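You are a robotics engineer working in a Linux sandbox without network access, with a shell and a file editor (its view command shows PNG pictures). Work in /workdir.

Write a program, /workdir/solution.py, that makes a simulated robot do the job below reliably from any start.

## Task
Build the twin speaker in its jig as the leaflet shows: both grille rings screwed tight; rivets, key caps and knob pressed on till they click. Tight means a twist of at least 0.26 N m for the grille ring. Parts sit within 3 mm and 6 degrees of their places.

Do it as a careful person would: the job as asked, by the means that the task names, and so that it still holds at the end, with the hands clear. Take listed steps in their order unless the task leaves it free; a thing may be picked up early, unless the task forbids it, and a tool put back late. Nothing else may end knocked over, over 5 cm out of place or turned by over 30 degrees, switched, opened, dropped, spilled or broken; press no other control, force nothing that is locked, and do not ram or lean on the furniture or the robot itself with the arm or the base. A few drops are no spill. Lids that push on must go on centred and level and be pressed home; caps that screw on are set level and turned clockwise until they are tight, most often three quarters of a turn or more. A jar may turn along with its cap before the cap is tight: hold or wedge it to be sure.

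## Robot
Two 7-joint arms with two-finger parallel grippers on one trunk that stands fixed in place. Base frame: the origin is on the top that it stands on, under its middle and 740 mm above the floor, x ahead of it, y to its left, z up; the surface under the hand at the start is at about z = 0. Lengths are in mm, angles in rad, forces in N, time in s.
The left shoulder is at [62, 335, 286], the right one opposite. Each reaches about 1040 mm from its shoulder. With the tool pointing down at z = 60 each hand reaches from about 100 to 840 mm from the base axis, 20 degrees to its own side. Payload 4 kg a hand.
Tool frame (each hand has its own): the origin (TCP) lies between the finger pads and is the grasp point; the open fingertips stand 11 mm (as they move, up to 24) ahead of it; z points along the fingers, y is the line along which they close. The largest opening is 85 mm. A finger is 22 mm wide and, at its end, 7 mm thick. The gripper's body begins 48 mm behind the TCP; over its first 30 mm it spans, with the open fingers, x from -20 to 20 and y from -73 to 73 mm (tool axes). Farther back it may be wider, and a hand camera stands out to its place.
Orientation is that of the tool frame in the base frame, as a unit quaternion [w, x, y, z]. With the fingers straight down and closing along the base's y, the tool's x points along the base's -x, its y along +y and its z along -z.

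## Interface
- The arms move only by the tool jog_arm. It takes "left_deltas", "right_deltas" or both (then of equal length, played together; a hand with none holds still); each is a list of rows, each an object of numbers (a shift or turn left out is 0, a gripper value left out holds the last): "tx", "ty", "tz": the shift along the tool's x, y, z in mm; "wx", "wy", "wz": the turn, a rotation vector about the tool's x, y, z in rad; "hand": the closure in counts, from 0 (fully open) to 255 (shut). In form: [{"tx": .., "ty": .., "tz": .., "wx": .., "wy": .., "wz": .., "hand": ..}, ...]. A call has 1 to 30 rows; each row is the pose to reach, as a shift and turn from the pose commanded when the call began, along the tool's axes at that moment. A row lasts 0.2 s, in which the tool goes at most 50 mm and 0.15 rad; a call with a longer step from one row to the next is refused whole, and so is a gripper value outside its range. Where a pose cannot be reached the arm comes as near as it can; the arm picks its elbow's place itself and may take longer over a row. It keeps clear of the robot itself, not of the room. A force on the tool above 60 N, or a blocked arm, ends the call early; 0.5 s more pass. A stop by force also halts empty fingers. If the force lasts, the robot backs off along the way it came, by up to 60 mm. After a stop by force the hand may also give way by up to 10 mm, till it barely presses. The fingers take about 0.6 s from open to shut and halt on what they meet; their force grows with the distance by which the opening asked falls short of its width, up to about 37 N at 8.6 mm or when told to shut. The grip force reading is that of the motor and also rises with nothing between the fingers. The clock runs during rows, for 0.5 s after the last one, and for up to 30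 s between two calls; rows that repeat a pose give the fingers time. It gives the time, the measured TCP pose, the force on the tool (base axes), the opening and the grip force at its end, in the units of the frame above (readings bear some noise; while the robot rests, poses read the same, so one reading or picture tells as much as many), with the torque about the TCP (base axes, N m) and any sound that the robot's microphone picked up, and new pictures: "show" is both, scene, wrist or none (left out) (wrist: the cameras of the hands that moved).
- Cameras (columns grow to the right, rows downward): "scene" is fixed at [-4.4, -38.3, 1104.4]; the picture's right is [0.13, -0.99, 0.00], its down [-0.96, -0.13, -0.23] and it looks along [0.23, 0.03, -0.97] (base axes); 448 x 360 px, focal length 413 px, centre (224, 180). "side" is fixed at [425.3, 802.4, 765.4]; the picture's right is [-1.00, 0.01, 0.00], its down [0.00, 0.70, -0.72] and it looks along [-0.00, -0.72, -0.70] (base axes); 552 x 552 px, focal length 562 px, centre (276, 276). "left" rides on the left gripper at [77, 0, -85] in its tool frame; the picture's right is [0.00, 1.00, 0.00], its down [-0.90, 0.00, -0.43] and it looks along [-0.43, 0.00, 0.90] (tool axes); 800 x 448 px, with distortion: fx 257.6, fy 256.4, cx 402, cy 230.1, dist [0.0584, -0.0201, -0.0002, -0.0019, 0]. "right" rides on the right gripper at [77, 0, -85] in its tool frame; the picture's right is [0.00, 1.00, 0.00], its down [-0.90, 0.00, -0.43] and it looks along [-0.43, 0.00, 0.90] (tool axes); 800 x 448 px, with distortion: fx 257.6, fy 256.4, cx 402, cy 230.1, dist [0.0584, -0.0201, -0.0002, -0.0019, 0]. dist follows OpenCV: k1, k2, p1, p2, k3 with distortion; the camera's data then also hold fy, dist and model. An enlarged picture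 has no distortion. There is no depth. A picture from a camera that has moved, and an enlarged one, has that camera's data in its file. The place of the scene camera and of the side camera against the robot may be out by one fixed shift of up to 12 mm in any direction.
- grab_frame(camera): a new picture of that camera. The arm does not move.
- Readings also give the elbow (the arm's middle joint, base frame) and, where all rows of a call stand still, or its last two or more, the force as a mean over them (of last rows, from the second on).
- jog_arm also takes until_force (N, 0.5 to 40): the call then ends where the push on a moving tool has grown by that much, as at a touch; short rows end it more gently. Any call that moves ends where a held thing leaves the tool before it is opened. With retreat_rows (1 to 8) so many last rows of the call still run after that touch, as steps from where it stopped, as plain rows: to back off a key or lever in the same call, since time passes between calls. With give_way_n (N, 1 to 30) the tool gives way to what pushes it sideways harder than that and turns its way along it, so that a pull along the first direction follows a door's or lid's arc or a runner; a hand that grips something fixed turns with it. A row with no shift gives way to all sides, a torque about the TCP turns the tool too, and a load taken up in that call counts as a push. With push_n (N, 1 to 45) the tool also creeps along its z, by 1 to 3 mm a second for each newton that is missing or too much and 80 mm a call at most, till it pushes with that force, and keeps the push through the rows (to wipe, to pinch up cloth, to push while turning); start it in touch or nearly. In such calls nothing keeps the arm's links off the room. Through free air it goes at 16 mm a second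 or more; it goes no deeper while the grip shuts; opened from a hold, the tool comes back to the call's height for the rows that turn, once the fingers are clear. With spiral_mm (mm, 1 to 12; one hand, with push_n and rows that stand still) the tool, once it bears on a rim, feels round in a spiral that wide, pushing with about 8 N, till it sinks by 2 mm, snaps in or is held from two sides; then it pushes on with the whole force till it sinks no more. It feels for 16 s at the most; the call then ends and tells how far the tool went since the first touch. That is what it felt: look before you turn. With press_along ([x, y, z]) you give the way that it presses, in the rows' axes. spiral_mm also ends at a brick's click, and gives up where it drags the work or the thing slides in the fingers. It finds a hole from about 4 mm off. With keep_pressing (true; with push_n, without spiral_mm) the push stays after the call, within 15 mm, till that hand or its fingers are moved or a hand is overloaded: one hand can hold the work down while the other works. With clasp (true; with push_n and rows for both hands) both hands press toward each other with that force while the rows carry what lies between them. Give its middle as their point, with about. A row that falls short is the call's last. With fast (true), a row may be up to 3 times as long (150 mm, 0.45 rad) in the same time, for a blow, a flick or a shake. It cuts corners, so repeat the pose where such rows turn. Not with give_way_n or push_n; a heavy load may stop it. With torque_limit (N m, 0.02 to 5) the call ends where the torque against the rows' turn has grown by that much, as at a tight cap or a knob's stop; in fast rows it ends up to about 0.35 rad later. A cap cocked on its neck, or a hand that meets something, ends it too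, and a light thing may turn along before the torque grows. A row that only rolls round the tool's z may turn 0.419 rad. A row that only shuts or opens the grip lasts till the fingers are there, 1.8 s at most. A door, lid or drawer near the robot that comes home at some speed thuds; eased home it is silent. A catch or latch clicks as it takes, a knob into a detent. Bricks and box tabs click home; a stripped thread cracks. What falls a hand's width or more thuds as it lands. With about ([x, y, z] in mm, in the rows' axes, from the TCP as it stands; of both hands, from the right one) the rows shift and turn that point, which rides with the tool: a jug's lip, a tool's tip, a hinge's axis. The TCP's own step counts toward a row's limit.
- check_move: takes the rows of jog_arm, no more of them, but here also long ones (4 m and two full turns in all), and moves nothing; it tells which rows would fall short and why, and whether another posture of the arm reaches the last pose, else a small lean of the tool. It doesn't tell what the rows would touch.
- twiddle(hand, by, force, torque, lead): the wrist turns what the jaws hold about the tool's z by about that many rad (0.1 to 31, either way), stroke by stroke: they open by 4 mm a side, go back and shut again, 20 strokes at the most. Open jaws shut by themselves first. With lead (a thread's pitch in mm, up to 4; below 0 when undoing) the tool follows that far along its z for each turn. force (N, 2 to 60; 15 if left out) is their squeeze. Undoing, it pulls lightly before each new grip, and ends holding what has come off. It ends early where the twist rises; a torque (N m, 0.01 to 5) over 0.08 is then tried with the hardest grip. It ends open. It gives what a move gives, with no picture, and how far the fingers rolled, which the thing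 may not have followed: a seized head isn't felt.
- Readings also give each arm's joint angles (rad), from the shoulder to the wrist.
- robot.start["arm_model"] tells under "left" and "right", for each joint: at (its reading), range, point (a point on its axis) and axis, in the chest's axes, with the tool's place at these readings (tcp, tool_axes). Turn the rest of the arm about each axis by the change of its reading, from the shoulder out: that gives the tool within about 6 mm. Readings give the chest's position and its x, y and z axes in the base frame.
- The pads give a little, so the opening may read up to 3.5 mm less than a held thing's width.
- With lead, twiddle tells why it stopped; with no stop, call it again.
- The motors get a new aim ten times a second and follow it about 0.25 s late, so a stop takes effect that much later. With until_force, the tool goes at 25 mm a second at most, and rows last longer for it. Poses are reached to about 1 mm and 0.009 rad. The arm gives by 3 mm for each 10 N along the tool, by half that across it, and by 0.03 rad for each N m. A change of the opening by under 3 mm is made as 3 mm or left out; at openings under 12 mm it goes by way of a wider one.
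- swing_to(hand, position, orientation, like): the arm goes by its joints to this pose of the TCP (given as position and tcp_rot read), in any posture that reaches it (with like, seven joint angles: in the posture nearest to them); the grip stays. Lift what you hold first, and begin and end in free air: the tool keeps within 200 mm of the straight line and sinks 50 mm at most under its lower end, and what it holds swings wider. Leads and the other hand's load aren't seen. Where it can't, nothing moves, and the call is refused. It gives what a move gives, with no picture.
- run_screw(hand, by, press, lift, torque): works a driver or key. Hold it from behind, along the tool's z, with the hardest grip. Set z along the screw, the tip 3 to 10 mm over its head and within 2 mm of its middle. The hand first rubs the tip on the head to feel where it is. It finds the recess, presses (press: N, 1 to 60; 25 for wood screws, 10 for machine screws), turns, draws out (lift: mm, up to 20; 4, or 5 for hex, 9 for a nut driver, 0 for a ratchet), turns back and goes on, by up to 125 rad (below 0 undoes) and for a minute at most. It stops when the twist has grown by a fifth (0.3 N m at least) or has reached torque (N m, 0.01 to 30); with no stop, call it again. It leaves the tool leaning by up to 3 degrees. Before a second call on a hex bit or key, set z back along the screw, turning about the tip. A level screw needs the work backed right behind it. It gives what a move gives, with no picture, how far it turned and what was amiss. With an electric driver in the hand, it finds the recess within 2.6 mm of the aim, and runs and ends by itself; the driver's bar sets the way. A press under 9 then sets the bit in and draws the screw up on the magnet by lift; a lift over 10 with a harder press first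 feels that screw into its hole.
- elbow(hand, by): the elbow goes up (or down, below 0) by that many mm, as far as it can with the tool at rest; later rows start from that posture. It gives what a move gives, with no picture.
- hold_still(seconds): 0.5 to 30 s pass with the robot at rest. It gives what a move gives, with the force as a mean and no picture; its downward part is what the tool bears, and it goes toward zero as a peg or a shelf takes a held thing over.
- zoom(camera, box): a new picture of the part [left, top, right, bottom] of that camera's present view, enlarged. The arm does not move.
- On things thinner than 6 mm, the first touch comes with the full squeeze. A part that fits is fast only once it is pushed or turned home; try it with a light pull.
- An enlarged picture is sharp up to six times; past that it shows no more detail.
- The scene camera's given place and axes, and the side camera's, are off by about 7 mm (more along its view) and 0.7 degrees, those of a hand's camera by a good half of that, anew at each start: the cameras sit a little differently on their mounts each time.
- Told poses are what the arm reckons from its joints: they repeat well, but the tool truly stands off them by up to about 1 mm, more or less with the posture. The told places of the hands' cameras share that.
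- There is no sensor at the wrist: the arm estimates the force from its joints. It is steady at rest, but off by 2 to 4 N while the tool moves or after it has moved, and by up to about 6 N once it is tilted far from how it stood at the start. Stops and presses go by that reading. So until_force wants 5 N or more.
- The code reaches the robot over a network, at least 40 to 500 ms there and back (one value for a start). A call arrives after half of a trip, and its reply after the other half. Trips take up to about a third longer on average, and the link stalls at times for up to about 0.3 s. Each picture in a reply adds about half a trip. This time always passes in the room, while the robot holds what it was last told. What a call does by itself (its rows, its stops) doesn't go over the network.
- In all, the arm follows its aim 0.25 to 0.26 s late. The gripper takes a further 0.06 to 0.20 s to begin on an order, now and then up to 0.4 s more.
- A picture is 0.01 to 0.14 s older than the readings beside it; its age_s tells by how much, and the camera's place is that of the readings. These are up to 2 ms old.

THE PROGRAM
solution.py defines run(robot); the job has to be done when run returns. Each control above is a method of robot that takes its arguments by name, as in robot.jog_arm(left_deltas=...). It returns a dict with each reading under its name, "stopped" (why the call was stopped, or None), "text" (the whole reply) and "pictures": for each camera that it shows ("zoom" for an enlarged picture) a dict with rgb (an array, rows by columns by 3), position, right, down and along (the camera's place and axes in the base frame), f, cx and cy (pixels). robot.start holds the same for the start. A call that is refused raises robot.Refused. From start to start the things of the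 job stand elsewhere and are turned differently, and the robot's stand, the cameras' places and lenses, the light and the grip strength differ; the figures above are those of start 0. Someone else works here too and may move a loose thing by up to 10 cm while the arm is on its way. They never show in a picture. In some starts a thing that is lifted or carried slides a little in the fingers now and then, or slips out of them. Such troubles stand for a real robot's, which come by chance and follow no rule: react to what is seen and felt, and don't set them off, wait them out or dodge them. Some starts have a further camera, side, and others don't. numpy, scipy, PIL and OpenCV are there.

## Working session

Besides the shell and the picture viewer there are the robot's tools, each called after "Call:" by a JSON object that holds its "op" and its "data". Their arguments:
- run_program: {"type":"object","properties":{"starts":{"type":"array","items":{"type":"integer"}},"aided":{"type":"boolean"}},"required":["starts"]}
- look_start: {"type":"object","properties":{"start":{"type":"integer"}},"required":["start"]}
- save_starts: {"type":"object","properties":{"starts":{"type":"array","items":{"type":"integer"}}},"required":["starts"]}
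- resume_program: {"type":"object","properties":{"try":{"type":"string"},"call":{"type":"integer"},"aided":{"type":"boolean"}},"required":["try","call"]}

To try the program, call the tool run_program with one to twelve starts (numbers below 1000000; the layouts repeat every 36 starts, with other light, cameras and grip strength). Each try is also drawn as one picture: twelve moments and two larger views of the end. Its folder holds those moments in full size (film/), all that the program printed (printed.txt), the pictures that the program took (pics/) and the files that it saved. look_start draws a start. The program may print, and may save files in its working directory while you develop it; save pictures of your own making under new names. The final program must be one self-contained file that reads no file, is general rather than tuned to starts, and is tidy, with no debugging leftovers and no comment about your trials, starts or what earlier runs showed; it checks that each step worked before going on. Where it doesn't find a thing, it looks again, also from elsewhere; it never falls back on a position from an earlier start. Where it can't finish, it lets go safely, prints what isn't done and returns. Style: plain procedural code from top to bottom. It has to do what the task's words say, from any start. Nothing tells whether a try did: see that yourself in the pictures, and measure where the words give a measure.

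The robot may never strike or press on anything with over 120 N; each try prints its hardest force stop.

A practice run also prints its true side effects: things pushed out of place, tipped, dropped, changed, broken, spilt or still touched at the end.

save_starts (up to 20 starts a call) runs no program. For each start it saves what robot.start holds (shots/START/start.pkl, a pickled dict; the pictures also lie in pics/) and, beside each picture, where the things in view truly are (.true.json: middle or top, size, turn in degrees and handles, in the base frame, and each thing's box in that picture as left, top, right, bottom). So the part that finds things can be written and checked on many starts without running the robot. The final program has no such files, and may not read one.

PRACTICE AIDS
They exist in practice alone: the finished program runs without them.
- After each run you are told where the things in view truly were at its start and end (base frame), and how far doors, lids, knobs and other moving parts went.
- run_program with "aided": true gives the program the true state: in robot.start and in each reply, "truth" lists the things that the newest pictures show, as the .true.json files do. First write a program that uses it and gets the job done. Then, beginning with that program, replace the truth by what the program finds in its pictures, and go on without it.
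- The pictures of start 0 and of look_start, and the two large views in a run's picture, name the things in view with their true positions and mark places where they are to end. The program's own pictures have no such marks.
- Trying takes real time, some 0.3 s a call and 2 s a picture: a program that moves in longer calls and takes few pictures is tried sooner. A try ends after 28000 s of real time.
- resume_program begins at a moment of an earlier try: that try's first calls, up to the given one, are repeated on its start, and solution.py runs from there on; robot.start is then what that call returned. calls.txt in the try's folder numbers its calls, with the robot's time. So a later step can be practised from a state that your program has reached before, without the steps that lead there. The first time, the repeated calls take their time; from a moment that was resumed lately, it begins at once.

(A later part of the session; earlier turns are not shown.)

```bash
cd /workdir; cat src/a_core.py src/b_parts.py
```

```text
"""Builds the twin speaker in its jig, step by step as the leaflet shows.

The hand cameras are calibrated on the housing, and the parts are found by fitting their shapes to the
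pictures. Each part is taken, turned over or set down for a better grip if need be, lowered on its place,
made fast and checked. A part that slips out or has been moved is sought again.
"""
from itertools import chain, islice, product

import cv2
import numpy as np
from scipy.optimize import least_squares
from scipy.spatial import ConvexHull
from scipy.spatial.transform import Rotation

# ---------------------------------------------------------------- poses
# A pose is a 4 x 4 matrix; lengths are in mm.

X, Y, Z = np.eye(3)


def pose_of(rotation=None, position=(0, 0, 0)):
    pose = np.eye(4)
    if rotation is not None:
        pose[:3, :3] = rotation
    pose[:3, 3] = position
    return pose


def shift(x, y, z):
    return pose_of(None, (x, y, z))


def turn(vector):
    return pose_of(Rotation.from_rotvec(vector).as_matrix())


def flat_pose(x, y, z, yaw):
    return shift(x, y, z) @ turn(Z * yaw)


def inverse(pose):
    return pose_of(pose[:3, :3].T, -pose[:3, :3].T @ pose[:3, 3])


def apply(pose, points):
    return np.asarray(points, float) @ pose[:3, :3].T + pose[:3, 3]


def rotvec(pose):
    return Rotation.from_matrix(pose[:3, :3]).as_rotvec()


def yaw_of(pose):
    return np.arctan2(pose[1, 0], pose[0, 0])


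def tilt_of(pose):
    return np.arccos(np.clip(pose[2, 2], -1, 1))


def wrap(angle, period=2 * np.pi):
    return (angle + period / 2) % period - period / 2


def unit(vector):
    return vector / np.maximum(np.linalg.norm(vector, axis=-1, keepdims=True), 1e-9)


def nudged(pose, twist):
    """The pose shifted and turned along its own axes."""
    return pose @ shift(*twist[:3]) @ turn(twist[3:])


# ---------------------------------------------------------------- shapes
# A shape is a set of convex solids, with outlines drawn on them.

def circle(radius, z, x=0.0, y=0.0, count=40):
    angles = np.arange(count) * 2 * np.pi / count
    return np.stack([x + radius * np.cos(angles), y + radius * np.sin(angles), np.full(count, float(z))], 1)


def rectangle(half_x, half_y, z, x=0.0, y=0.0):
    return np.array([[x + half_x * i, y + half_y * j, z] for i, j in ((1, 1), (-1, 1), (-1, -1), (1, -1))], float)


def lathe(profile, x=0.0, y=0.0, count=40):
    return np.vstack([circle(radius, z, x, y, count) for radius, z in profile])


def block(half_x, half_y, bottom, top, x=0.0, y=0.0):
    return np.vstack([rectangle(half_x, half_y, bottom, x, y), rectangle(half_x, half_y, top, x, y)])


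def rounded_block(half_x, half_y, bottom, top, radius):
    ball = np.vstack([circle(np.cos(a), np.sin(a), count=12) for a in np.linspace(-1.45, 1.45, 7)]) * radius
    corners = block(half_x - radius, half_y - radius, bottom + radius, top - radius)
    middle = corners.mean(0)
    return np.vstack([c + ball[np.all(ball * (c - middle) > -1e-6, 1)] for c in corners])


def shape_of(solids, loops=(), lines=()):
    """Solids are point sets, loops closed outlines, lines single edges."""
    points, bodies, edges, first = [], [], [], 0
    for cloud in solids:
        planes = np.unique(np.round(ConvexHull(cloud).equations, 4), axis=0)
        bodies.append((first + np.arange(len(cloud)), planes))
        points.append(cloud)
        first += len(cloud)
    for outline, closed in [(loop, True) for loop in loops] + [(line, False) for line in lines]:
        index = first + np.arange(len(outline))
        pairs = np.stack([index, np.roll(index, -1)], 1)
        edges.append(pairs if closed else pairs[:-1])
        points.append(np.asarray(outline, float))
        first += len(outline)
    return {"points": np.vstack(points), "bodies": bodies, "edges": edges}


def joined(pieces):
    """One shape made of (shape, pose) pairs."""
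    whole, first = {"points": np.vstack([apply(pose, shape["points"]) for shape, pose in pieces]), "bodies": [], "edges": []}, 0
    for shape, pose in pieces:
        whole["bodies"] += [(index + first, planes @ inverse(pose)) for index, planes in shape["bodies"]]
        whole["edges"] += [pairs + first for pairs in shape["edges"]]
        first += len(shape["points"])
    return whole


# ---------------------------------------------------------------- pictures

def project(view, points):
    local = apply(inverse(view["pose"]), points)
    depth = np.maximum(local[..., 2], 1.0)
    x, y = local[..., 0] / depth, local[..., 1] / depth
    if view["dist"] is not None:
        k1, k2, p1, p2, _ = view["dist"]
        r2 = np.minimum(x * x + y * y, 4.0)
        gain = 1 + k1 * r2 + k2 * r2 * r2
        x, y = x * gain + 2 * p1 * x * y + p2 * (r2 + 2 * x * x), y * gain + p1 * (r2 + 2 * y * y) + 2 * p2 * x * y
    return np.stack([view["cx"] + view["f"] * x, view["cy"] + view["fy"] * y], -1)


def sample(image, pixels):
    grid = np.asarray(pixels, np.float32)
    flat = grid.reshape(-1, 2)
    padded = np.vstack([flat, np.zeros((-len(flat) % 256, 2), np.float32)]).reshape(-1, 256, 2)
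    values = cv2.remap(image, padded, None, cv2.INTER_LINEAR, borderMode=cv2.BORDER_REPLICATE)
    return values.reshape((-1,) + image.shape[2:])[:len(flat)].reshape(grid.shape[:-1] + image.shape[2:])


def in_picture(view, pixels, margin=3):
    height, width = view["rgb"].shape[:2]
    return np.all((pixels > margin) & (pixels < [width - 1 - margin, height - 1 - margin]), -1)


def gradients(view):
    """Colour gradients in units of the picture's grain."""
    memo = view["memo"]
    if "gradients" not in memo:
        image = cv2.GaussianBlur(np.sqrt(view["rgb"].astype(np.float32) + 8), (0, 0), 1.2)
        across, down = cv2.Sobel(image, cv2.CV_32F, 1, 0), cv2.Sobel(image, cv2.CV_32F, 0, 1)
        grain = max(np.percentile(np.sqrt((across ** 2 + down ** 2).sum(2)), 40), 0.06)
        memo["gradients"] = across / grain, down / grain
    return memo["gradients"]


def edge_strength(across, down, normals):
    """How clearly, from 0 to 1, an edge with these normals shows."""
    nx, ny = normals[..., :1], normals[..., 1:]
    square = ((across * nx + down * ny) ** 2).sum(-1) - 2 * ((across * ny - down * nx) ** 2).sum(-1)
    return np.sqrt(np.maximum(square, 0))


def hidden(shape, points, eye, slack=0.25):
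    """Which points (in the shape's frame) lie behind one of its solids, seen from the eye."""
    covered = np.zeros(len(points), bool)
    rays = eye - points
    squares = (rays ** 2).sum(1)
    for index, planes in shape["bodies"]:
        cloud = shape["points"][index]
        middle = (cloud.min(0) + cloud.max(0)) / 2
        reach = np.linalg.norm(cloud - middle, axis=1).max() + max(-slack, 0)
        along = np.clip(((middle - points) * rays).sum(1) / squares, 0, 1)
        near = np.flatnonzero(~covered & (np.linalg.norm(points + along[:, None] * rays - middle, axis=1) < reach))
        if len(near):
            outside = points[near] @ planes[:, :3].T + planes[:, 3] + slack
            rate = rays[near] @ planes[:, :3].T
            rate[np.abs(rate) < 1e-9] = 1e-9
            crossing = -outside / rate
            enter = np.where(rate < 0, crossing, 0).max(1)
            leave = np.where(rate > 0, crossing, 1).min(1)
            covered[near] = np.maximum(enter, 0) < leave
    return covered


def uncovered(view, points, covers, slack=-1.0):
    """Which points (base frame) show in the picture, past the given (shape, pose) pairs."""
    seen = in_picture(view, project(view, points)) & (apply(inverse(view["pose"]), points)[:, 2] > 20)
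    for shape, pose in covers:
        back = inverse(pose)
        seen[seen] = ~hidden(shape, apply(back, points[seen]), apply(back, view["pose"][:3, 3]), slack)
    return seen


def edge_points(shape, pose, view, count=500):
    """Evenly spread points on the edges of a shape that show, with their normals in the picture."""
    pixels = project(view, apply(pose, shape["points"]))
    edges = list(shape["edges"])
    for index, _ in shape["bodies"]:
        rim = index[cv2.convexHull(pixels[index].astype(np.float32), returnPoints=False)[:, 0]]
        edges.append(np.stack([rim, np.roll(rim, -1)], 1))
    edges = np.vstack(edges)
    steps = pixels[edges[:, 1]] - pixels[edges[:, 0]]
    lengths = np.linalg.norm(steps, axis=1) + 1e-9
    ends = np.cumsum(lengths)
    marks = np.arange(0.5, ends[-1], max(ends[-1] / count, 1.5))
    which = np.searchsorted(ends, marks)
    share = (1 - (ends[which] - marks) / lengths[which])[:, None]
    points = shape["points"][edges[which, 0]] * (1 - share) + shape["points"][edges[which, 1]] * share
    normals = steps[which, ::-1] * [1, -1] / lengths[which, None]
    keep = uncovered(view, apply(pose, points), view["covers"])
    keep[keep] = ~hidden(shape, points[keep], apply(inverse(pose), view["pose"][:3, 3]))
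    return points[keep], normals[keep], (edges[which][keep], share[keep])


def nearest_edges(view, pixels, normals, reach):
    """For each point the offset along its normal to the likeliest edge, and that edge's clearness."""
    offsets = np.arange(-np.ceil(reach) - 1, np.ceil(reach) + 1.1, 0.5)
    grid = pixels[:, None] + offsets[None, :, None] * normals[:, None]
    strength = edge_strength(*(sample(g, grid) for g in gradients(view)), normals[:, None])
    left, middle, right = strength[:, :-2], strength[:, 1:-1], strength[:, 2:]
    clear = np.clip((middle - 1.5) / (middle + 3), 0, 1) * ((middle >= left) & (middle > right))
    best = np.argmax(clear * np.exp(-(offsets[1:-1] / reach) ** 2), 1)
    rows = np.arange(len(best))
    a, b, c = left[rows, best], middle[rows, best], right[rows, best]
    return offsets[1:-1][best] + 0.25 * np.clip((a - c) / np.minimum(a - 2 * b + c, -1e-6), -1, 1), clear[rows, best]


def refine(shape, pose, views, freedom, reaches=(6, 4, 3, 2, 2), count=600):
    """Fit a shape's edges to the pictures. freedom holds the likely error along and about each of its
    axes, 0 for a fixed one. Returns the pose and the share of its edges that were found."""
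    free = np.flatnonzero(freedom)
    scale = np.asarray(freedom, float)[free]
    twist = np.zeros(6)
    found = 0.0
    for reach in reaches:
        current = nudged(pose, twist)
        rows, gaps, weights = [], [], []
        for view in views:
            points, normals, _ = edge_points(shape, current, view, count)
            if len(points) < 8:
                continue
            pixels = project(view, apply(current, points))
            gap, clear = nearest_edges(view, pixels, normals, reach)
            moved = [project(view, apply(nudged(pose, twist + 1e-3 * np.eye(6)[k]), points)) for k in free]
            rows.append(np.stack([((m - pixels) * normals).sum(1) * 1e3 for m in moved], 1) * scale)
            gaps.append(gap)
            weights.append(clear)
        if not rows:
            return pose, 0.0
        rows, gaps, clear = np.vstack(rows), np.concatenate(gaps), np.concatenate(weights)
        step = np.zeros(len(free))
        for _ in range(4):
            weight = 0.1 * clear / (1 + ((gaps - rows @ step) / (0.4 * reach)) ** 2) ** 2
            step = np.linalg.solve(rows.T @ (rows * weight[:, None]) + np.eye(len(free)),
                                   rows.T @ (gaps * weight) - twist[free] / scale)
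        twist[free] += step * scale
        found = np.mean((np.abs(gaps - rows @ step) < 2.0) & (clear > 0.15))
    return nudged(pose, twist), found


def edge_maps(view, blur):
    """Pictures of thin edges, one for each of 12 directions, widened by blur pixels."""
    memo = view["memo"]
    if "ridges" not in memo:
        across, down = gradients(view)
        xx, yy, xy = (across ** 2).sum(2), (down ** 2).sum(2), (across * down).sum(2)
        angle = 0.5 * np.arctan2(2 * xy, xx - yy)
        size = np.sqrt(np.sqrt((xx - yy) ** 2 + 4 * xy ** 2))
        grid = np.stack(np.meshgrid(np.arange(size.shape[1]), np.arange(size.shape[0])), -1).astype(np.float32)
        normal = np.stack([np.cos(angle), np.sin(angle)], -1)
        ahead, behind = (cv2.remap(size, grid + side * normal, None, cv2.INTER_LINEAR) for side in (1, -1))
        memo["ridges"] = np.clip((size - 2) / (size + 3), 0, 1) * ((size >= ahead) & (size >= behind)) * view.get("novelty", 1), angle
    blur = int(max(1, round(blur)))
    if memo.get("blur") != blur:
        ridges, angle = memo["ridges"]
        kernel = cv2.getStructuringElement(cv2.MORPH_ELLIPSE, (2 * blur + 1, 2 * blur + 1))
        memo["blur"], memo["maps"] = blur, np.stack([
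            cv2.GaussianBlur(cv2.dilate(ridges * (np.abs(wrap(angle - k * np.pi / 12, np.pi)) < 0.27), kernel), (0, 0), 0.6 * blur)
            for k in range(12)])
    return memo["maps"]


def edge_scores(maps, pixels, normals):
    """For each row of pixels, how well edges with these normals show there."""
    _, height, width = maps.shape
    spots = (pixels + 0.5).astype(np.int32)
    directions = np.rint(np.arctan2(normals[:, 1], normals[:, 0]) * 12 / np.pi).astype(np.int32) % 12
    index = (directions * height + np.clip(spots[..., 1], 0, height - 1)) * width + np.clip(spots[..., 0], 0, width - 1)
    return maps.ravel()[index].sum(1) / (len(normals) + 4)


def scale_at(view, point):
    """Pixels to the mm at this point."""
    return view["f"] / max(apply(inverse(view["pose"]), point)[2], 20)


def ranked(shape, poses, views, span, step, axes=(X, Y)):
    """Slide each pose along the axes, by up to span, to where the shape's edges fit best.
    Gives (score, pose) pairs, the best first."""
    line = np.arange(-span, span + step / 2, step)
    grid = np.stack(np.meshgrid(*[line] * len(axes)), -1).reshape(-1, len(axes))
    maps = [edge_maps(view, 0.6 * step * scale_at(view, apply(poses[0], shape["points"].mean(0)))) for view in views]
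    results = []
    for pose in poses:
        scores = -1e-9 * (grid ** 2).sum(1)
        for view, edges in zip(views, maps):
            points, normals, _ = edge_points(shape, pose, view, 350)
            points = apply(pose, points)
            pixels = project(view, points)
            slopes = np.stack([project(view, points + axis) - pixels for axis in axes])
            scores += edge_scores(edges, pixels + np.tensordot(grid, slopes, 1), normals) / len(views)
        results.append((scores.max(), shift(*(grid[scores.argmax()] @ np.array(axes))) @ pose))
    return sorted(results, key=lambda result: -result[0])


def search(shape, poses, view, span, step):
    return ranked(shape, poses, [view], span, step)[0][1]


# ---------------------------------------------------------------- the kit
# Each part's frame lies under its middle, with x away from the robot once it is built in.

CORNERS = [(36, 101.1), (-36, 101.1), (-36, -101.1), (36, -101.1)]
POSTS = [(30, 31), (30, -31), (-30, 31), (-30, -31), (-12, -31)]
PINS = [(30, 31), (-12, -31)]
POCKETS = [(0, 68), (0, -68)]
COLLARS = [(0, 66.15), (0, -66.15)]
STEMS = {"red key cap": (-16, 18), "white key cap": (-16, 0), "yellow key cap": (-16, -18)}
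SHAFT = (12, 0)
BORES = {"knob": 3.55, **dict.fromkeys(STEMS, 2.65)}
BLOCKS = ("felt pad", "battery pack")
PUSH_FITS = ("push rivet", *STEMS, "knob")
THREAD_PITCH, THREAD_DEPTH, TIGHTENING_TORQUE = 3.0, 4.5, 0.45
WALLS = [(1.8, 114.7, s * 47.9, 0) for s in (1, -1)] + [(49.7, 1.8, 0, s * 112.9) for s in (1, -1)]
STOPS = [(5.2, 80, s * 55.6, 0) for s in (1, -1)] + [(35, 5.1, 0, s * 120.4) for s in (1, -1)]
RIBS = ([(11.9, 1.1, 0, s * y) for s in (1, -1) for y in (90.5, 45.3, 21.7)]
        + [(1.1, 11.9, s * x, y) for s in (1, -1) for x, y in ((36.5, 0), (25.3, 68), (25.3, -68))])

SHAPES = {
    "housing": shape_of(
        [block(48, 113, 7, 11.9)] + [block(a, b, 6, 53.3, x, y) for a, b, x, y in WALLS]
        + [block(a, b, 12, 15, x, y) for a, b, x, y in RIBS]
        + [lathe([(8.6, 12), (8.6, 47.9)], *at, 32) for at in CORNERS]
        + [lathe([(3.9, 12), (3.9, 35)], *at, 24) for at in POSTS]
        + [lathe([(2.05, 35), (2.05, 40.7), (1.05, 42.2)], *at, 16) for at in PINS],
        [circle(radius, 47.9, *at) for at in CORNERS for radius in (8.6, 3.3)]
        + [circle(3.9, 35, *at, 24) for at in POSTS] + [rectangle(46.1, 111.1, 12)]),
    "felt pad": shape_of([rounded_block(23, 20, 0, 15.9, 3)]),
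    "battery pack": shape_of([rounded_block(34, 19, 0, 19.1, 7)]),
    "amplifier board": shape_of(
        [block(37, 37, 0, 1.6), rounded_block(26.9, 26, -0.4, 20.9, 2),
         lathe([(3.05, 20.9), (3.05, 27.4), (1.75, 28.9)], *SHAFT, 16)]
        + [lathe([(2.15, 20.9), (2.15, 25.8), (1.15, 27)], *at, 16) for at in STEMS.values()],
        [rectangle(37, 37, 1.6), circle(1.75, 28.9, *SHAFT, 16)] + [circle(2.8, 1.6, *at, 20) for at in PINS]
        + [circle(5.1, 21, *at, 24) for at in STEMS.values()]),
    "front panel": shape_of(
        [block(45.35, 110.5, 0, 4.6)] + [lathe([(24.4, 4.6), (24.4, 12.75)], *at) for at in COLLARS],
        [rectangle(45.35, 110.5, 4.6), rectangle(28.6, 27.6, 4.6)] + [circle(4, 4.6, *at, 24) for at in CORNERS]
        + [circle(radius, 12.75, *at) for at in COLLARS for radius in (24.4, 21.4)]),
    "push rivet": shape_of([lathe([(1.8, 0), (3, 1.3), (3, 12)]), lathe([(7, 12), (7, 21.2), (6.5, 22.5), (5.2, 23)])],
                           [circle(7, 12)]),
    "speaker driver": shape_of([lathe([(14.9, 0), (14.9, 12.6)]), lathe([(14.7, 12.6), (20.5, 24.3)]),
                                lathe([(23.85, 24.3), (23.85, 33.3)])], [circle(23.85, 33.3), circle(14.9, 0)]),
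    "grille ring": shape_of([lathe([(28.95, 0), (28.95, 18.2), (26, 19.9)])],
                            [circle(28.95, 18.2), circle(23.9, 19.9), circle(25.3, 0)]),
    "knob": shape_of([lathe([(10.8, 0), (10.8, 15.9), (9.65, 17.2)])],
                     [circle(10.8, 15.9), circle(9.65, 17.2), circle(BORES["knob"], 0)]),
    "rack": shape_of([block(16, 70, 0, 15.5)],
                     [rectangle(16, 70, 15.5)] + [circle(3.6, 15.5, 0, y, 20) for y in (-54, -18, 18, 54)]),
    "jig": shape_of([block(69.3, 139.2, 0, 8.2)] + [block(a, b, 8, 23.5, x, y) for a, b, x, y in STOPS],
                    [rectangle(68.5, 138.4, 8.2)] + [rectangle(a, b, 23.5, x, y) for a, b, x, y in STOPS]
                    + [circle(4.2, 8.5, i * 59.8, j * 131.6, 16) for i in (1, -1) for j in (1, -1)]),
    "leaflet": shape_of([np.vstack([block(3, 211, 0, 2, 3), block(2, 211, 262, 265, 152)]), block(99, 207, 0, 2, 99),
                         np.vstack([block(90, 150, 0, 2, 100), block(2, 150, 190, 200, 120)])]),
    **{cap: shape_of([lathe([(6.55, 0), (6.55, 10.75), (6.2, 11.65), (5.3, 12)])], [circle(BORES[cap], 0)]) for cap in STEMS},
}

# What a part has to slip over or into, in the frame of its place.
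GUIDES = {"push rivet": shape_of([], [circle(4, 11.9, count=32)]),
          "knob": shape_of([lathe([(3.05, 0), (3.05, 6.4), (1.75, 7.9)], count=24)], [circle(3.05, 6.4, count=24)]),
          "grille ring": shape_of([lathe([(23.85, 2.5), (23.85, 11.5)])], [circle(23.85, 11.5)]),
          **dict.fromkeys(STEMS, shape_of([lathe([(2.15, 0), (2.15, 4.8), (1.15, 6)], count=24)], [circle(5.1, 0, count=24)]))}

# For each kind, in the order of looking for it: its colour, the half sizes and the height of the patch
# that it shows from above, and the turn after which it looks the same (0 for a round one).
LOOKS = {
    "housing": ("teal", 50, 115, 50, np.pi), "front panel": ("light", 45, 110, 4, np.pi), "rack": ("light", 16, 70, 14, np.pi),
    "amplifier board": ("green", 37, 37, 2, 2 * np.pi), "grille ring": ("orange", 29, 29, 16, 0),
    "battery pack": ("blue", 34, 19, 12, np.pi), "speaker driver": ("dark", 24, 24, 28, 0),
    "felt pad": ("light", 23, 20, 12, np.pi), "red key cap": ("red", 6.7, 6.7, 8, 0), "yellow key cap": ("yellow", 6.7, 6.7, 8, 0),
    "knob": ("grey", 11, 11, 16, 0), "white key cap": ("light", 6.7, 6.7, 11, 0), "push rivet": ("dark", 7, 7, 7, 0),
}

# The share of a part's outline that its colour fills, where it isn't most of it.
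COLOUR_SHARES = {"amplifier board": 0.2, "grille ring": 0.25, "front panel": 0.6, "knob": 0.45, "white key cap": 0.55, "felt pad": 0.7}

# Ways to take each part: where (x, y), the turns of the tool, the width there, and the height of the
# fingertips for building it in and for only moving it.
ALONG, ACROSS = (0, np.pi), (np.pi / 2, -np.pi / 2)
GRIPS = {
    "felt pad": [((0, 0), ACROSS, 46, 5.5, 2), ((0, 0), ALONG, 40, 5.5, 2)],
    "battery pack": [((7, 0), ALONG, 38, 5, 2), ((0, 0), ACROSS, 68, 5, 2)],
    "amplifier board": [((2, 0), ALONG, 52, 9.5, 7), ((0, 0), ACROSS, 53.8, 9.5, 7)],
    "front panel": [(COLLARS[0], ALONG, 48.8, 5.6, 5.6)],
    "push rivet": [((0, 0), (0,), 14, 15, 15)], "speaker driver": [((0, 0), (0,), 48, 25.8, 18)],
    "grille ring": [((0, 0), (0,), 58, 9, 3)], "knob": [((0, 0), (0,), 21.9, 4, 2)],
    **dict.fromkeys(STEMS, [((0, 0), (0,), 13.3, 2.5, 1.5)]),
}

# Parts that can be turned over from hand to hand: the width that the first hand takes, how far up from
# the part's underside its fingers reach, and how far down to it those of the second hand do.
TURNING = {"push rivet": (6, 10.3, 15), "speaker driver": (29.8, 12, 25.8), "grille ring": (58, 8, 11),
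           "knob": (21.9, 7, 9.5), **dict.fromkeys(STEMS, (13.3, 4.7, 7))}

# The leaflet's steps: the part, what it goes on, and its place there.
STEPS = ([("felt pad", "housing", shift(*at, 12)) for at in POCKETS]
         + [("battery pack", "housing", shift(0, 0, 12)), ("amplifier board", "housing", shift(0, 0, 35)),
            ("front panel", "housing", shift(0, 0, 48.2))]
         + [("push rivet", "front panel", shift(*at, -7.3)) for at in CORNERS]
         + [("speaker driver", "front panel", shift(*at, -11.6)) for at in COLLARS]
         + [("grille ring", "front panel", shift(*at, 10.2)) for at in COLLARS]
         + [(cap, "amplifier board", shift(*at, 21)) for cap, at in STEMS.items()]
         + [("knob", "amplifier board", shift(*SHAFT, 21))])
```

```bash
cd /workdir; cat src/c_motion.py src/d_look.py
```

```text
# ---------------------------------------------------------------- the robot

HANDS = ("left", "right")
SIDE = {"left": 1, "right": -1}
DOWN = turn(Y * np.pi)
UPPER_ARM, FOREARM, WRIST = 420.9, 314.4, 309.5
MOUNT = pose_of(Rotation.from_matrix([[0, -0.9015, -0.4328], [1, 0, 0], [0, -0.4328, 0.9015]]).as_matrix(), (77, 0, -85))
ROUTE_HEIGHTS = np.array([42, 60, 78, 96, 120, 150, 195, 255, 325])

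cell = {}


def other(hand):
    return HANDS[hand == "left"]


def read(hand, name):
    return cell["reading"][f"{hand}_{name}"]


def tool(hand):
    w, x, y, z = read(hand, "tcp_rot")
    return pose_of(Rotation.from_quat([x, y, z, w]).as_matrix(), read(hand, "position"))


def shoulder(hand):
    return cell["shoulder"][hand]


def pointing_down(point, yaw, lean=0.0):
    return flat_pose(*point, yaw) @ turn(Y * lean) @ DOWN


def raised(pose, by):
    return shift(0, 0, by) @ pose


def backed_off(pose, by):
    """A tool pose moved as straight up as the fingers can go past what is between them."""
    return shift(*(by * unit(Z - pose[2, 1] * pose[:3, 1]))) @ pose


def joints_for(hand, pose, spare=0.0):
    """The joint angles for a tool pose with the elbow up. None where a joint has less room left than is to be
    spared, or the arm would brush the camera post."""
    wrist = apply(pose, -WRIST * Z) - shoulder(hand)
    bend = np.arccos(np.clip((wrist @ wrist - UPPER_ARM ** 2 - FOREARM ** 2) / (2 * UPPER_ARM * FOREARM), -1, 1))
    bearing = np.arctan2(wrist[1], wrist[0])
    slope = np.arctan2(np.hypot(*wrist[:2]), wrist[2]) - np.arctan2(FOREARM * np.sin(bend), UPPER_ARM + FOREARM * np.cos(bend))
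    local = (inverse(turn(Z * bearing) @ turn(Y * (slope + bend))) @ pose)[:3, :3]
    twist, roll = np.arctan2(local[1, 2], local[0, 2]), np.arctan2(-local[2, 1], local[2, 0])
    nod = np.arccos(np.clip(local[2, 2], -1, 1))
    past_post = max(1.42 + SIDE[hand] * bearing, (420 - np.hypot(*wrist[:2])) / 400)
    room = min(bend - 0.45, 2.52 - bend, nod - 0.15, 2 - nod, 2.8 - abs(twist), 2.88 - abs(roll), 2.4 - abs(bearing))
    if min(room, past_post / 3) < spare:
        return None
    return np.array([-SIDE[hand] * bearing, slope, 0, bend, SIDE[hand] * twist, nod, SIDE[hand] * roll])


def strain(joints):
    """How awkward a posture is: with the wrist rolled, the elbow straight or folded, or the arm near the post."""
    return 0.3 * joints[6] ** 2 + 2 * (joints[3] - 1.7) ** 2 + 30 * max(joints[0] - 1.1, 0)


def tool_at(hand, joints):
    pose = shift(*shoulder(hand)) @ turn(Z * -SIDE[hand] * joints[0])
    for length, nod, twist in zip((UPPER_ARM, FOREARM, WRIST), joints[1::2], joints[2::2]):
        pose = pose @ turn(Y * nod) @ flat_pose(0, 0, length, SIDE[hand] * twist)
    return pose @ turn(Z * np.pi)


def tip_of(width):
    """How far the fingertips stand ahead of the TCP at this opening."""
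    return np.sqrt(57.5 ** 2 - (width / 2 - 5.7) ** 2) - 33.1


def counts_of(width):
    return float(np.interp(width, [0, 6, 12.1, 18.2, 34.9, 52.3, 85.2], [255, 240, 220, 200, 150, 100, 0]))


def note(hand, reading, aim=None):
    """Rows count from the pose last commanded, which isn't told: it is reckoned from the moves,
    and held to the mean of the readings."""
    cell["reading"] = reading
    cell["heard"] += str(reading.get("heard", ""))
    error = np.eye(4) if aim is None else inverse(aim) @ tool(hand)
    error = np.r_[error[:3, 3], rotvec(error)]
    if aim is None or reading["stopped"] or np.linalg.norm(error * [1, 1, 1, 120, 120, 120]) > 2.5:
        cell["aim"][hand], cell["samples"][hand] = tool(hand), 0
    else:
        cell["samples"][hand] += 1
        cell["aim"][hand] = nudged(aim, error / min(cell["samples"][hand], 6))
    return reading


def move(hand, pose, width=None, pace=25.0, rests=0, **options):
    """Go straight to a pose at so many mm a row, and stay there for some more rows."""
    step = inverse(cell["aim"][hand]) @ pose
    step = np.r_[step[:3, 3], rotvec(step)]
    count = min(int(max(np.linalg.norm(step[:3]) / pace, np.linalg.norm(step[3:]) / 0.14)) + 1, 30 - rests)
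    rows = [dict(zip(("tx", "ty", "tz", "wx", "wy", "wz"), map(float, step * min(k / count, 1))))
            for k in range(1, count + rests + 1)]
    if width is not None:
        rows = [dict(row, hand=counts_of(width)) for row in rows]
    return note(hand, cell["robot"].jog_arm(**{hand + "_deltas": rows}, **options), None if "push_n" in options else pose)


def set_fingers(hand, width):
    move(hand, cell["aim"][hand], width)
    return read(hand, "width")


def swing(hand, pose):
    x, y, z, w = map(float, Rotation.from_matrix(pose[:3, :3]).as_quat())
    reading = cell["robot"].swing_to(hand=hand, position=pose[:3, 3].tolist(), orientation=[w, x, y, z],
                                     like=joints_for(hand, pose).tolist())
    cell["samples"][hand] = 1
    return note(hand, reading, pose)


# ---------------------------------------------------------------- room to move

def gripper_solids(width):
    """Wrist, cameras, palm, and each finger's links, bone and pad, as pairs of rectangles in the tool's frame."""
    tip, gap = tip_of(width), width / 2
    solids = [block(44, 44, -350, -100), block(32, 46, -125, -75, 70), block(22, 30, -135, -85, -42),
              block(30, 48, -190, -140, 65), block(38, 38, -100, -78), block(20, 73, -95, -62), block(20, 30, -62, -48)]
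    for side in (1, -1):
        solids += [np.vstack([rectangle(20, 36, -62, 0, side * 36), rectangle(20, 16, tip - 48, 0, side * (gap + 16))]),
                   np.vstack([rectangle(20, 16, tip - 48, 0, side * (gap + 16)), rectangle(13, 8, tip - 37, 0, side * (gap + 8))]),
                   np.vstack([rectangle(8, 5, tip - 38, 0, side * (gap + 10)), rectangle(8, 1, tip - 4, 0, side * (gap + 7))]),
                   block(11, 3.4, tip - 38, tip - 4, 0, side * (gap + 3.4)),
                   np.vstack([rectangle(11, 3.4, tip - 4, 0, side * (gap + 3.4)), rectangle(8, 3.4, tip, 0, side * (gap + 3.4))])]
    return solids


def gripper_points(width):
    """Points all over the gripper's surface, closest on the fingers."""
    clouds = []
    for solid in gripper_solids(width):
        corners = solid[[2, 3, 1, 0, 6, 7, 5, 4]].reshape(2, 2, 2, 3)
        spacing = np.interp(solid[:, 2].max(), [-100, -40, 0], [22, 9, 4])
        shares = [np.linspace(0, 1, int(size / spacing) + 2) for size in np.ptp(solid, axis=0)[::-1]]
        cloud = np.einsum("ai,bj,ck,ijkd->abcd", *(np.stack([1 - s, s], 1) for s in shares), corners)
        skin = np.ones(cloud.shape[:3], bool)
        skin[1:-1, 1:-1, 1:-1] = False
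        clouds.append(cloud[skin])
    return np.vstack(clouds)


def robot_pieces():
    """The arms' bases and the camera post between them."""
    base = shape_of([lathe([(48, 0), (48, 200)], count=20), lathe([(62, 200), (62, 345)], count=20)])
    post = shape_of([lathe([(52, 0), (52, 70)], count=20), block(85, 32, 60, 125, -20), block(60, 35, 125, 1000, -25)])
    return [(base, shift(*shoulder(hand)[:2], 0)) for hand in HANDS] + [(post, np.eye(4))]


def pieces_of(things):
    return [(SHAPES[thing["kind"]], thing["pose"]) for thing in things]


def known_pieces(leaving_out=None):
    return cell["room"] + pieces_of(t for t in cell["fixed"] + cell["built"] + cell["loose"] if t is not leaving_out)


def solids_of(pieces):
    """The pieces' convex solids with their bounds."""
    whole = joined(pieces)
    bounds = np.array([[whole["points"][index].min(0), whole["points"][index].max(0)] for index, _ in whole["bodies"]])
    return bounds, [planes for _, planes in whole["bodies"]]


def distances(points, solids, enough):
    """From each point to the nearest solid, as far as it is under enough; below 0 inside one."""
    bounds, planes = solids
    gaps = np.full(len(points), float(enough))
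    for k in np.flatnonzero(np.all((bounds[:, 0] < points.max(0) + enough) & (bounds[:, 1] > points.min(0) - enough), 1)):
        near = np.flatnonzero(np.all((points > bounds[k, 0] - enough) & (points < bounds[k, 1] + enough), 1))
        gaps[near] = np.minimum(gaps[near], (points[near] @ planes[k][:, :3].T + planes[k][:, 3]).max(1))
    return gaps


def clearance(points, solids, enough):
    return distances(points, solids, enough).min()


def filled(shape):
    """A shape's points, with more of them on the lines between the corners of its first solid."""
    corners = shape["points"][shape["bodies"][0][0]]
    corners = corners[::1 + len(corners) // 9]
    between = [(s * corners + (1 - s) * corners[:, None]).reshape(-1, 3) for s in (0.125, 0.25, 0.375, 0.5)]
    return np.vstack([shape["points"][::3]] + between)


def legs(hand, start, end, bulge):
    """The way between two poses as legs, each straight for the joints and hardly sagging. None if out of reach."""
    first, last = joints_for(hand, start, -0.1), joints_for(hand, end)
    if first is None or last is None:
        return None
    way = [tool_at(hand, first + s * (last - first)) for s in np.linspace(0, 1, 2 * int(np.abs(last - first).max() / 0.14) + 3)]
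    off = (start[:3, 3] + end[:3, 3]) / 2 - way[len(way) // 2][:3, 3]
    if off[2] < 20 and np.linalg.norm(off) < bulge:
        return [way[:-1] + [end]]
    middle = shift(*off) @ way[len(way) // 2]
    if joints_for(hand, middle) is None:
        middle = raised(way[len(way) // 2], max(off[2], 0))
    halves = legs(hand, start, middle, bulge), legs(hand, middle, end, bulge)
    return halves[0] + halves[1] if all(halves) else None


def ways(hand, start, end):
    """The ways to try between two poses: direct ones, and one that comes forward round the leaflet's side."""
    yield from filter(None, (legs(hand, start, end, bulge) for bulge in (140, 25)))
    corner = max(start, end, key=lambda pose: pose[0, 3]).copy()
    if "housing" in cell and corner[0, 3] > cell["housing"]["pose"][0, 3] + 160:
        corner[0, 3] = cell["housing"]["pose"][0, 3] + 110
        halves = legs(hand, start, corner, 25), legs(hand, corner, end, 25)
        if all(halves):
            yield halves[0] + halves[1]


def can_rise(hand, pose, by):
    """Whether the tool can go straight up from a pose, with no joint having to go round the other way."""
    low, high = joints_for(hand, pose, -0.2), joints_for(hand, raised(pose, by), -0.1)
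    return low is not None and high is not None and np.abs(high - low).max() < 2


def route_to(hand, pose):
    """The lowest clear way to a pose: up, and across in legs to above it. None where there is none."""
    points, held = gripper_points(read(hand, "width"))[::3], cell["held"][hand]
    solids = solids_of(known_pieces() + [(shape_of(gripper_solids(read(other(hand), "width"))), tool(other(hand)))])
    if held:
        points = np.vstack([points, apply(held["grip"], filled(SHAPES[held["kind"]]))])

    def clear_above(end, heights, room):
        rises = np.unique(np.maximum(heights - apply(end, points)[:, 2].min(), 0))
        return [raised(end, rise) for rise in rises
                if can_rise(hand, end, rise) and clearance(apply(raised(end, rise), points), solids, room) >= room]

    for room, count in ((20, 6), (9, 6), (20, 9), (9, 9)) if held else ((32, 9), (20, 9), (9, 9)):
        starts, ends = (clear_above(end, ROUTE_HEIGHTS[:count], room) for end in (tool(hand), pose))
        for start, end in sorted(product(starts, ends), key=lambda pair: pair[0][2, 3] ** 2 + pair[1][2, 3] ** 2):
            for route in ways(hand, start, end):
                if all(clearance(apply(step, points), solids, room) >= room for leg in route for step in leg):
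                    return route
    return None


def arrived(hand, pose, slack):
    return np.linalg.norm(tool(hand)[:3, 3] - pose[:3, 3]) < slack


def follow(hand, leg):
    """Swing along a leg. While the robot refuses that, as it may close to its own base, jog some of the way."""
    for pose in leg[3:-1:3] + leg[-1:]:
        try:
            return not swing(hand, leg[-1])["stopped"]
        except cell["robot"].Refused:
            if move(hand, pose)["stopped"] or not arrived(hand, pose, 12):
                return False
    return True


def travel(hand, pose):
    """Go to a pose by a clear way. Tells whether the hand got there."""
    route = route_to(hand, pose) if joints_for(hand, pose) is not None else None
    if route is None:
        return False
    rise = route[0][0][2, 3] - tool(hand)[2, 3]
    if rise > 2 and move(hand, raised(tool(hand), rise))["stopped"]:
        return False
    if not all(follow(hand, leg) for leg in route):
        return False
    if route[-1][-1][2, 3] > pose[2, 3]:
        move(hand, pose, until_force=14)
    return arrived(hand, pose, 4)


def rest_pose(hand):
    return pointing_down(shoulder(hand) * [1, 1, 0] + [340, 130 * SIDE[hand], 345], np.pi)


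def park(hand):
    """Go to the rest pose. Where no way is clear, try from a little higher."""
    if arrived(hand, rest_pose(hand), 10):
        return True
    for _ in range(3):
        if travel(hand, rest_pose(hand)):
            return True
        move(hand, backed_off(tool(hand), 40), pace=10, until_force=14)
    return False


# ---------------------------------------------------------------- the hand cameras

def finger_shape(width):
    """The finger pads as the hand's camera sees them."""
    tip, angles = tip_of(width), np.linspace(0, np.pi / 2, 6)
    corner = np.stack([6.8 + 4.2 * np.cos(angles), tip - 6 + 6 * np.sin(angles)], 1)
    outline = np.vstack([[[11, tip - 37.4]], corner, (corner * [-1, 1])[::-1], [[-11, tip - 37.4]]])
    solids, lines = [], []
    for side in (1, -1):
        inner, seam, outer = (np.insert(outline, 1, side * (width / 2 + depth), 1) for depth in (0, 1.44, 6.53))
        solids.append(np.vstack([inner, outer]))
        lines += [seam[:7], outer[:7], np.array([seam[0], outer[0]])]
    return shape_of(solids, (), lines)


def view_from(hand, picture):
    return {"hand": hand, "tool": tool(hand), "pose": tool(hand) @ cell["mount"][hand], "rgb": picture["rgb"],
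            "f": picture["f"], "fy": picture.get("fy", picture["f"]), "cx": picture["cx"], "cy": picture["cy"],
            "dist": picture.get("dist"), "memo": {}, "covers": [(shape_of(gripper_solids(read(hand, "width"))[6:]), tool(hand))]}


def enlarge(hand, middle, power):
    half = np.array([400, 224]) / np.clip(power, 1, 6)
    middle = np.clip(middle, half, [800, 448] - half)
    box = [float(v) for v in np.r_[middle - half, middle + half]]
    return view_from(hand, cell["robot"].zoom(camera=hand, box=box)["pictures"]["zoom"])


def reduced(view, scale):
    scale = min(round(16 * scale) / 16, 1)
    rgb = cv2.resize(view["rgb"], None, fx=scale, fy=scale, interpolation=cv2.INTER_AREA)
    return dict(view, rgb=rgb, f=view["f"] * scale, fy=view["fy"] * scale, memo={},
                cx=(view["cx"] + 0.5) * scale - 0.5, cy=(view["cy"] + 0.5) * scale - 0.5)


def look(hand, points, margin, covers=()):
    """An enlarged picture of these points, with a margin in mm round them, at five pixels to the mm at most.
    covers are (shape, pose) pairs that may hide something in it."""
    lens = view_from(hand, cell["lens"][hand])
    around = margin * np.array([X, -X, Y, -Y]) @ lens["pose"][:3, :3].T
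    pixels = project(lens, (np.reshape(points, (-1, 1, 3)) + around).reshape(-1, 3))
    low, high = np.clip(pixels.min(0), 0, [800, 448]), np.clip(pixels.max(0), 0, [800, 448])
    view = enlarge(hand, (low + high) / 2, np.min([800, 448] / np.maximum(high - low, 1)))
    view["covers"] += covers
    return reduced(view, 5 * np.linalg.norm(np.reshape(points, (-1, 3)).mean(0) - view["pose"][:3, 3]) / view["f"])


def looking_at(point, distance, yaw, lean=0.0):
    """The tool pose whose camera sees the point straight along the tool's z."""
    return pointing_down(point, yaw, lean) @ shift(-77, 0, 85 - distance)


def points_of(thing):
    return apply(thing["pose"], SHAPES[thing["kind"]]["points"])


def sighting(shape, poses, view, span, step, freedom):
    """Fit a shape, and give some of its points with the pixels where they show."""
    pose, found = refine(shape, search(shape, poses, view, span, step), [view], freedom, (6, 4, 3, 2, 2))
    points = edge_points(shape, pose, view, 120)[0]
    return {"view": view, "points": points, "pixels": project(view, apply(pose, points)), "found": found}


def solve_mount(housings, fingers, housing):
    """The camera's place on the hand, and the housing's, that explain the good sightings best."""
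    housings, fingers = ([s for s in group if s["found"] > 0.88 * max(t["found"] for t in group)] for group in (housings, fingers))

    def errors(x):
        mount, place = nudged(MOUNT, x[:6]), nudged(housing, [*x[6:9], 0, 0, x[9]])
        gaps = [project(dict(s["view"], pose=s["view"]["tool"] @ mount), apply(place, s["points"])) - s["pixels"] for s in housings]
        gaps += [project(dict(s["view"], pose=mount), s["points"]) - s["pixels"] for s in fingers]
        return np.r_[np.vstack(gaps).ravel(), x[:6] / [2, 2, 2, 0.004, 0.004, 0.004], 3 * place[2, 3]]

    x = least_squares(errors, np.zeros(10), x_scale=[1, 1, 1, 0.01, 0.01, 0.01, 1, 1, 1, 0.01], loss="soft_l1").x
    return nudged(MOUNT, x[:6]), nudged(housing, [*x[6:9], 0, 0, x[9]])


def fit_mount(housing_views, finger_views, housing):
    """Fit the housing and the fingers, coarsely and then finely. Also gives the worst share of edges found."""
    mount, pads = MOUNT, finger_shape(85.2)
    for span, steps in ((20, (-1, 0, 1)), (6, (0,)), (3, (0,))):
        poses = [housing @ flat_pose(0, 0, 6 * i, 0.02 * j) for i in steps for j in steps]
        housings = [sighting(SHAPES["housing"], poses, dict(view, pose=view["tool"] @ mount), span, max(span / 12, 0.75),
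                             [4, 4, 4, 0.007, 0.007, 0.01]) for view in housing_views]
        poses = [shift(0, 0, z) for z in np.arange(-4, 5) * span / 10]
        fingers = [sighting(pads, poses, dict(view, pose=mount, covers=[]), span / 2, max(span / 30, 0.3),
                            [2, 2, 2, 0.005, 0.005, 0.01]) for view in finger_views]
        mount, housing = solve_mount(housings, fingers, housing)
        log('calib', np.array([s['found'] for s in housings+fingers]), (inverse(MOUNT)@mount)[:3,3], 1e3*rotvec(inverse(MOUNT)@mount), housing[:3,3], round(1e3*yaw_of(housing),1))  #DBG
    return mount, housing, min(np.median([s["found"] for s in group]) for group in (housings, fingers))


def calibrate(hand):
    """Learn how the camera sits on the hand, from the housing seen from several sides and from the fingers."""
    housing = cell["housing"]
    toward = housing["pose"][:3, 3] - shoulder(hand)
    housing_views, finger_views = [], []
    for rolls in ((-2.3, -0.9, 0.7, 2.3), (1.5, 0, -1.5)):
        for k, roll in enumerate(rolls):
            pose = looking_at(apply(housing["pose"], 35 * Z), (340, 230)[k % 2], np.arctan2(toward[1], toward[0]) + np.pi + roll)
            if travel(hand, pose @ shift(25, 0, 0)):
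                housing_views.append(look(hand, points_of(housing), 15))
                if k % 2 == 0:
                    finger_views.append(look(hand, apply(tool(hand), finger_shape(85.2)["points"]), 4))
        if len(housing_views) >= 3 and finger_views:
            mount, pose, found = fit_mount(housing_views, finger_views, housing["pose"])
            if found > 0.7:
                cell["mount"][hand], housing["pose"] = mount, pose
                return True
    return False
```

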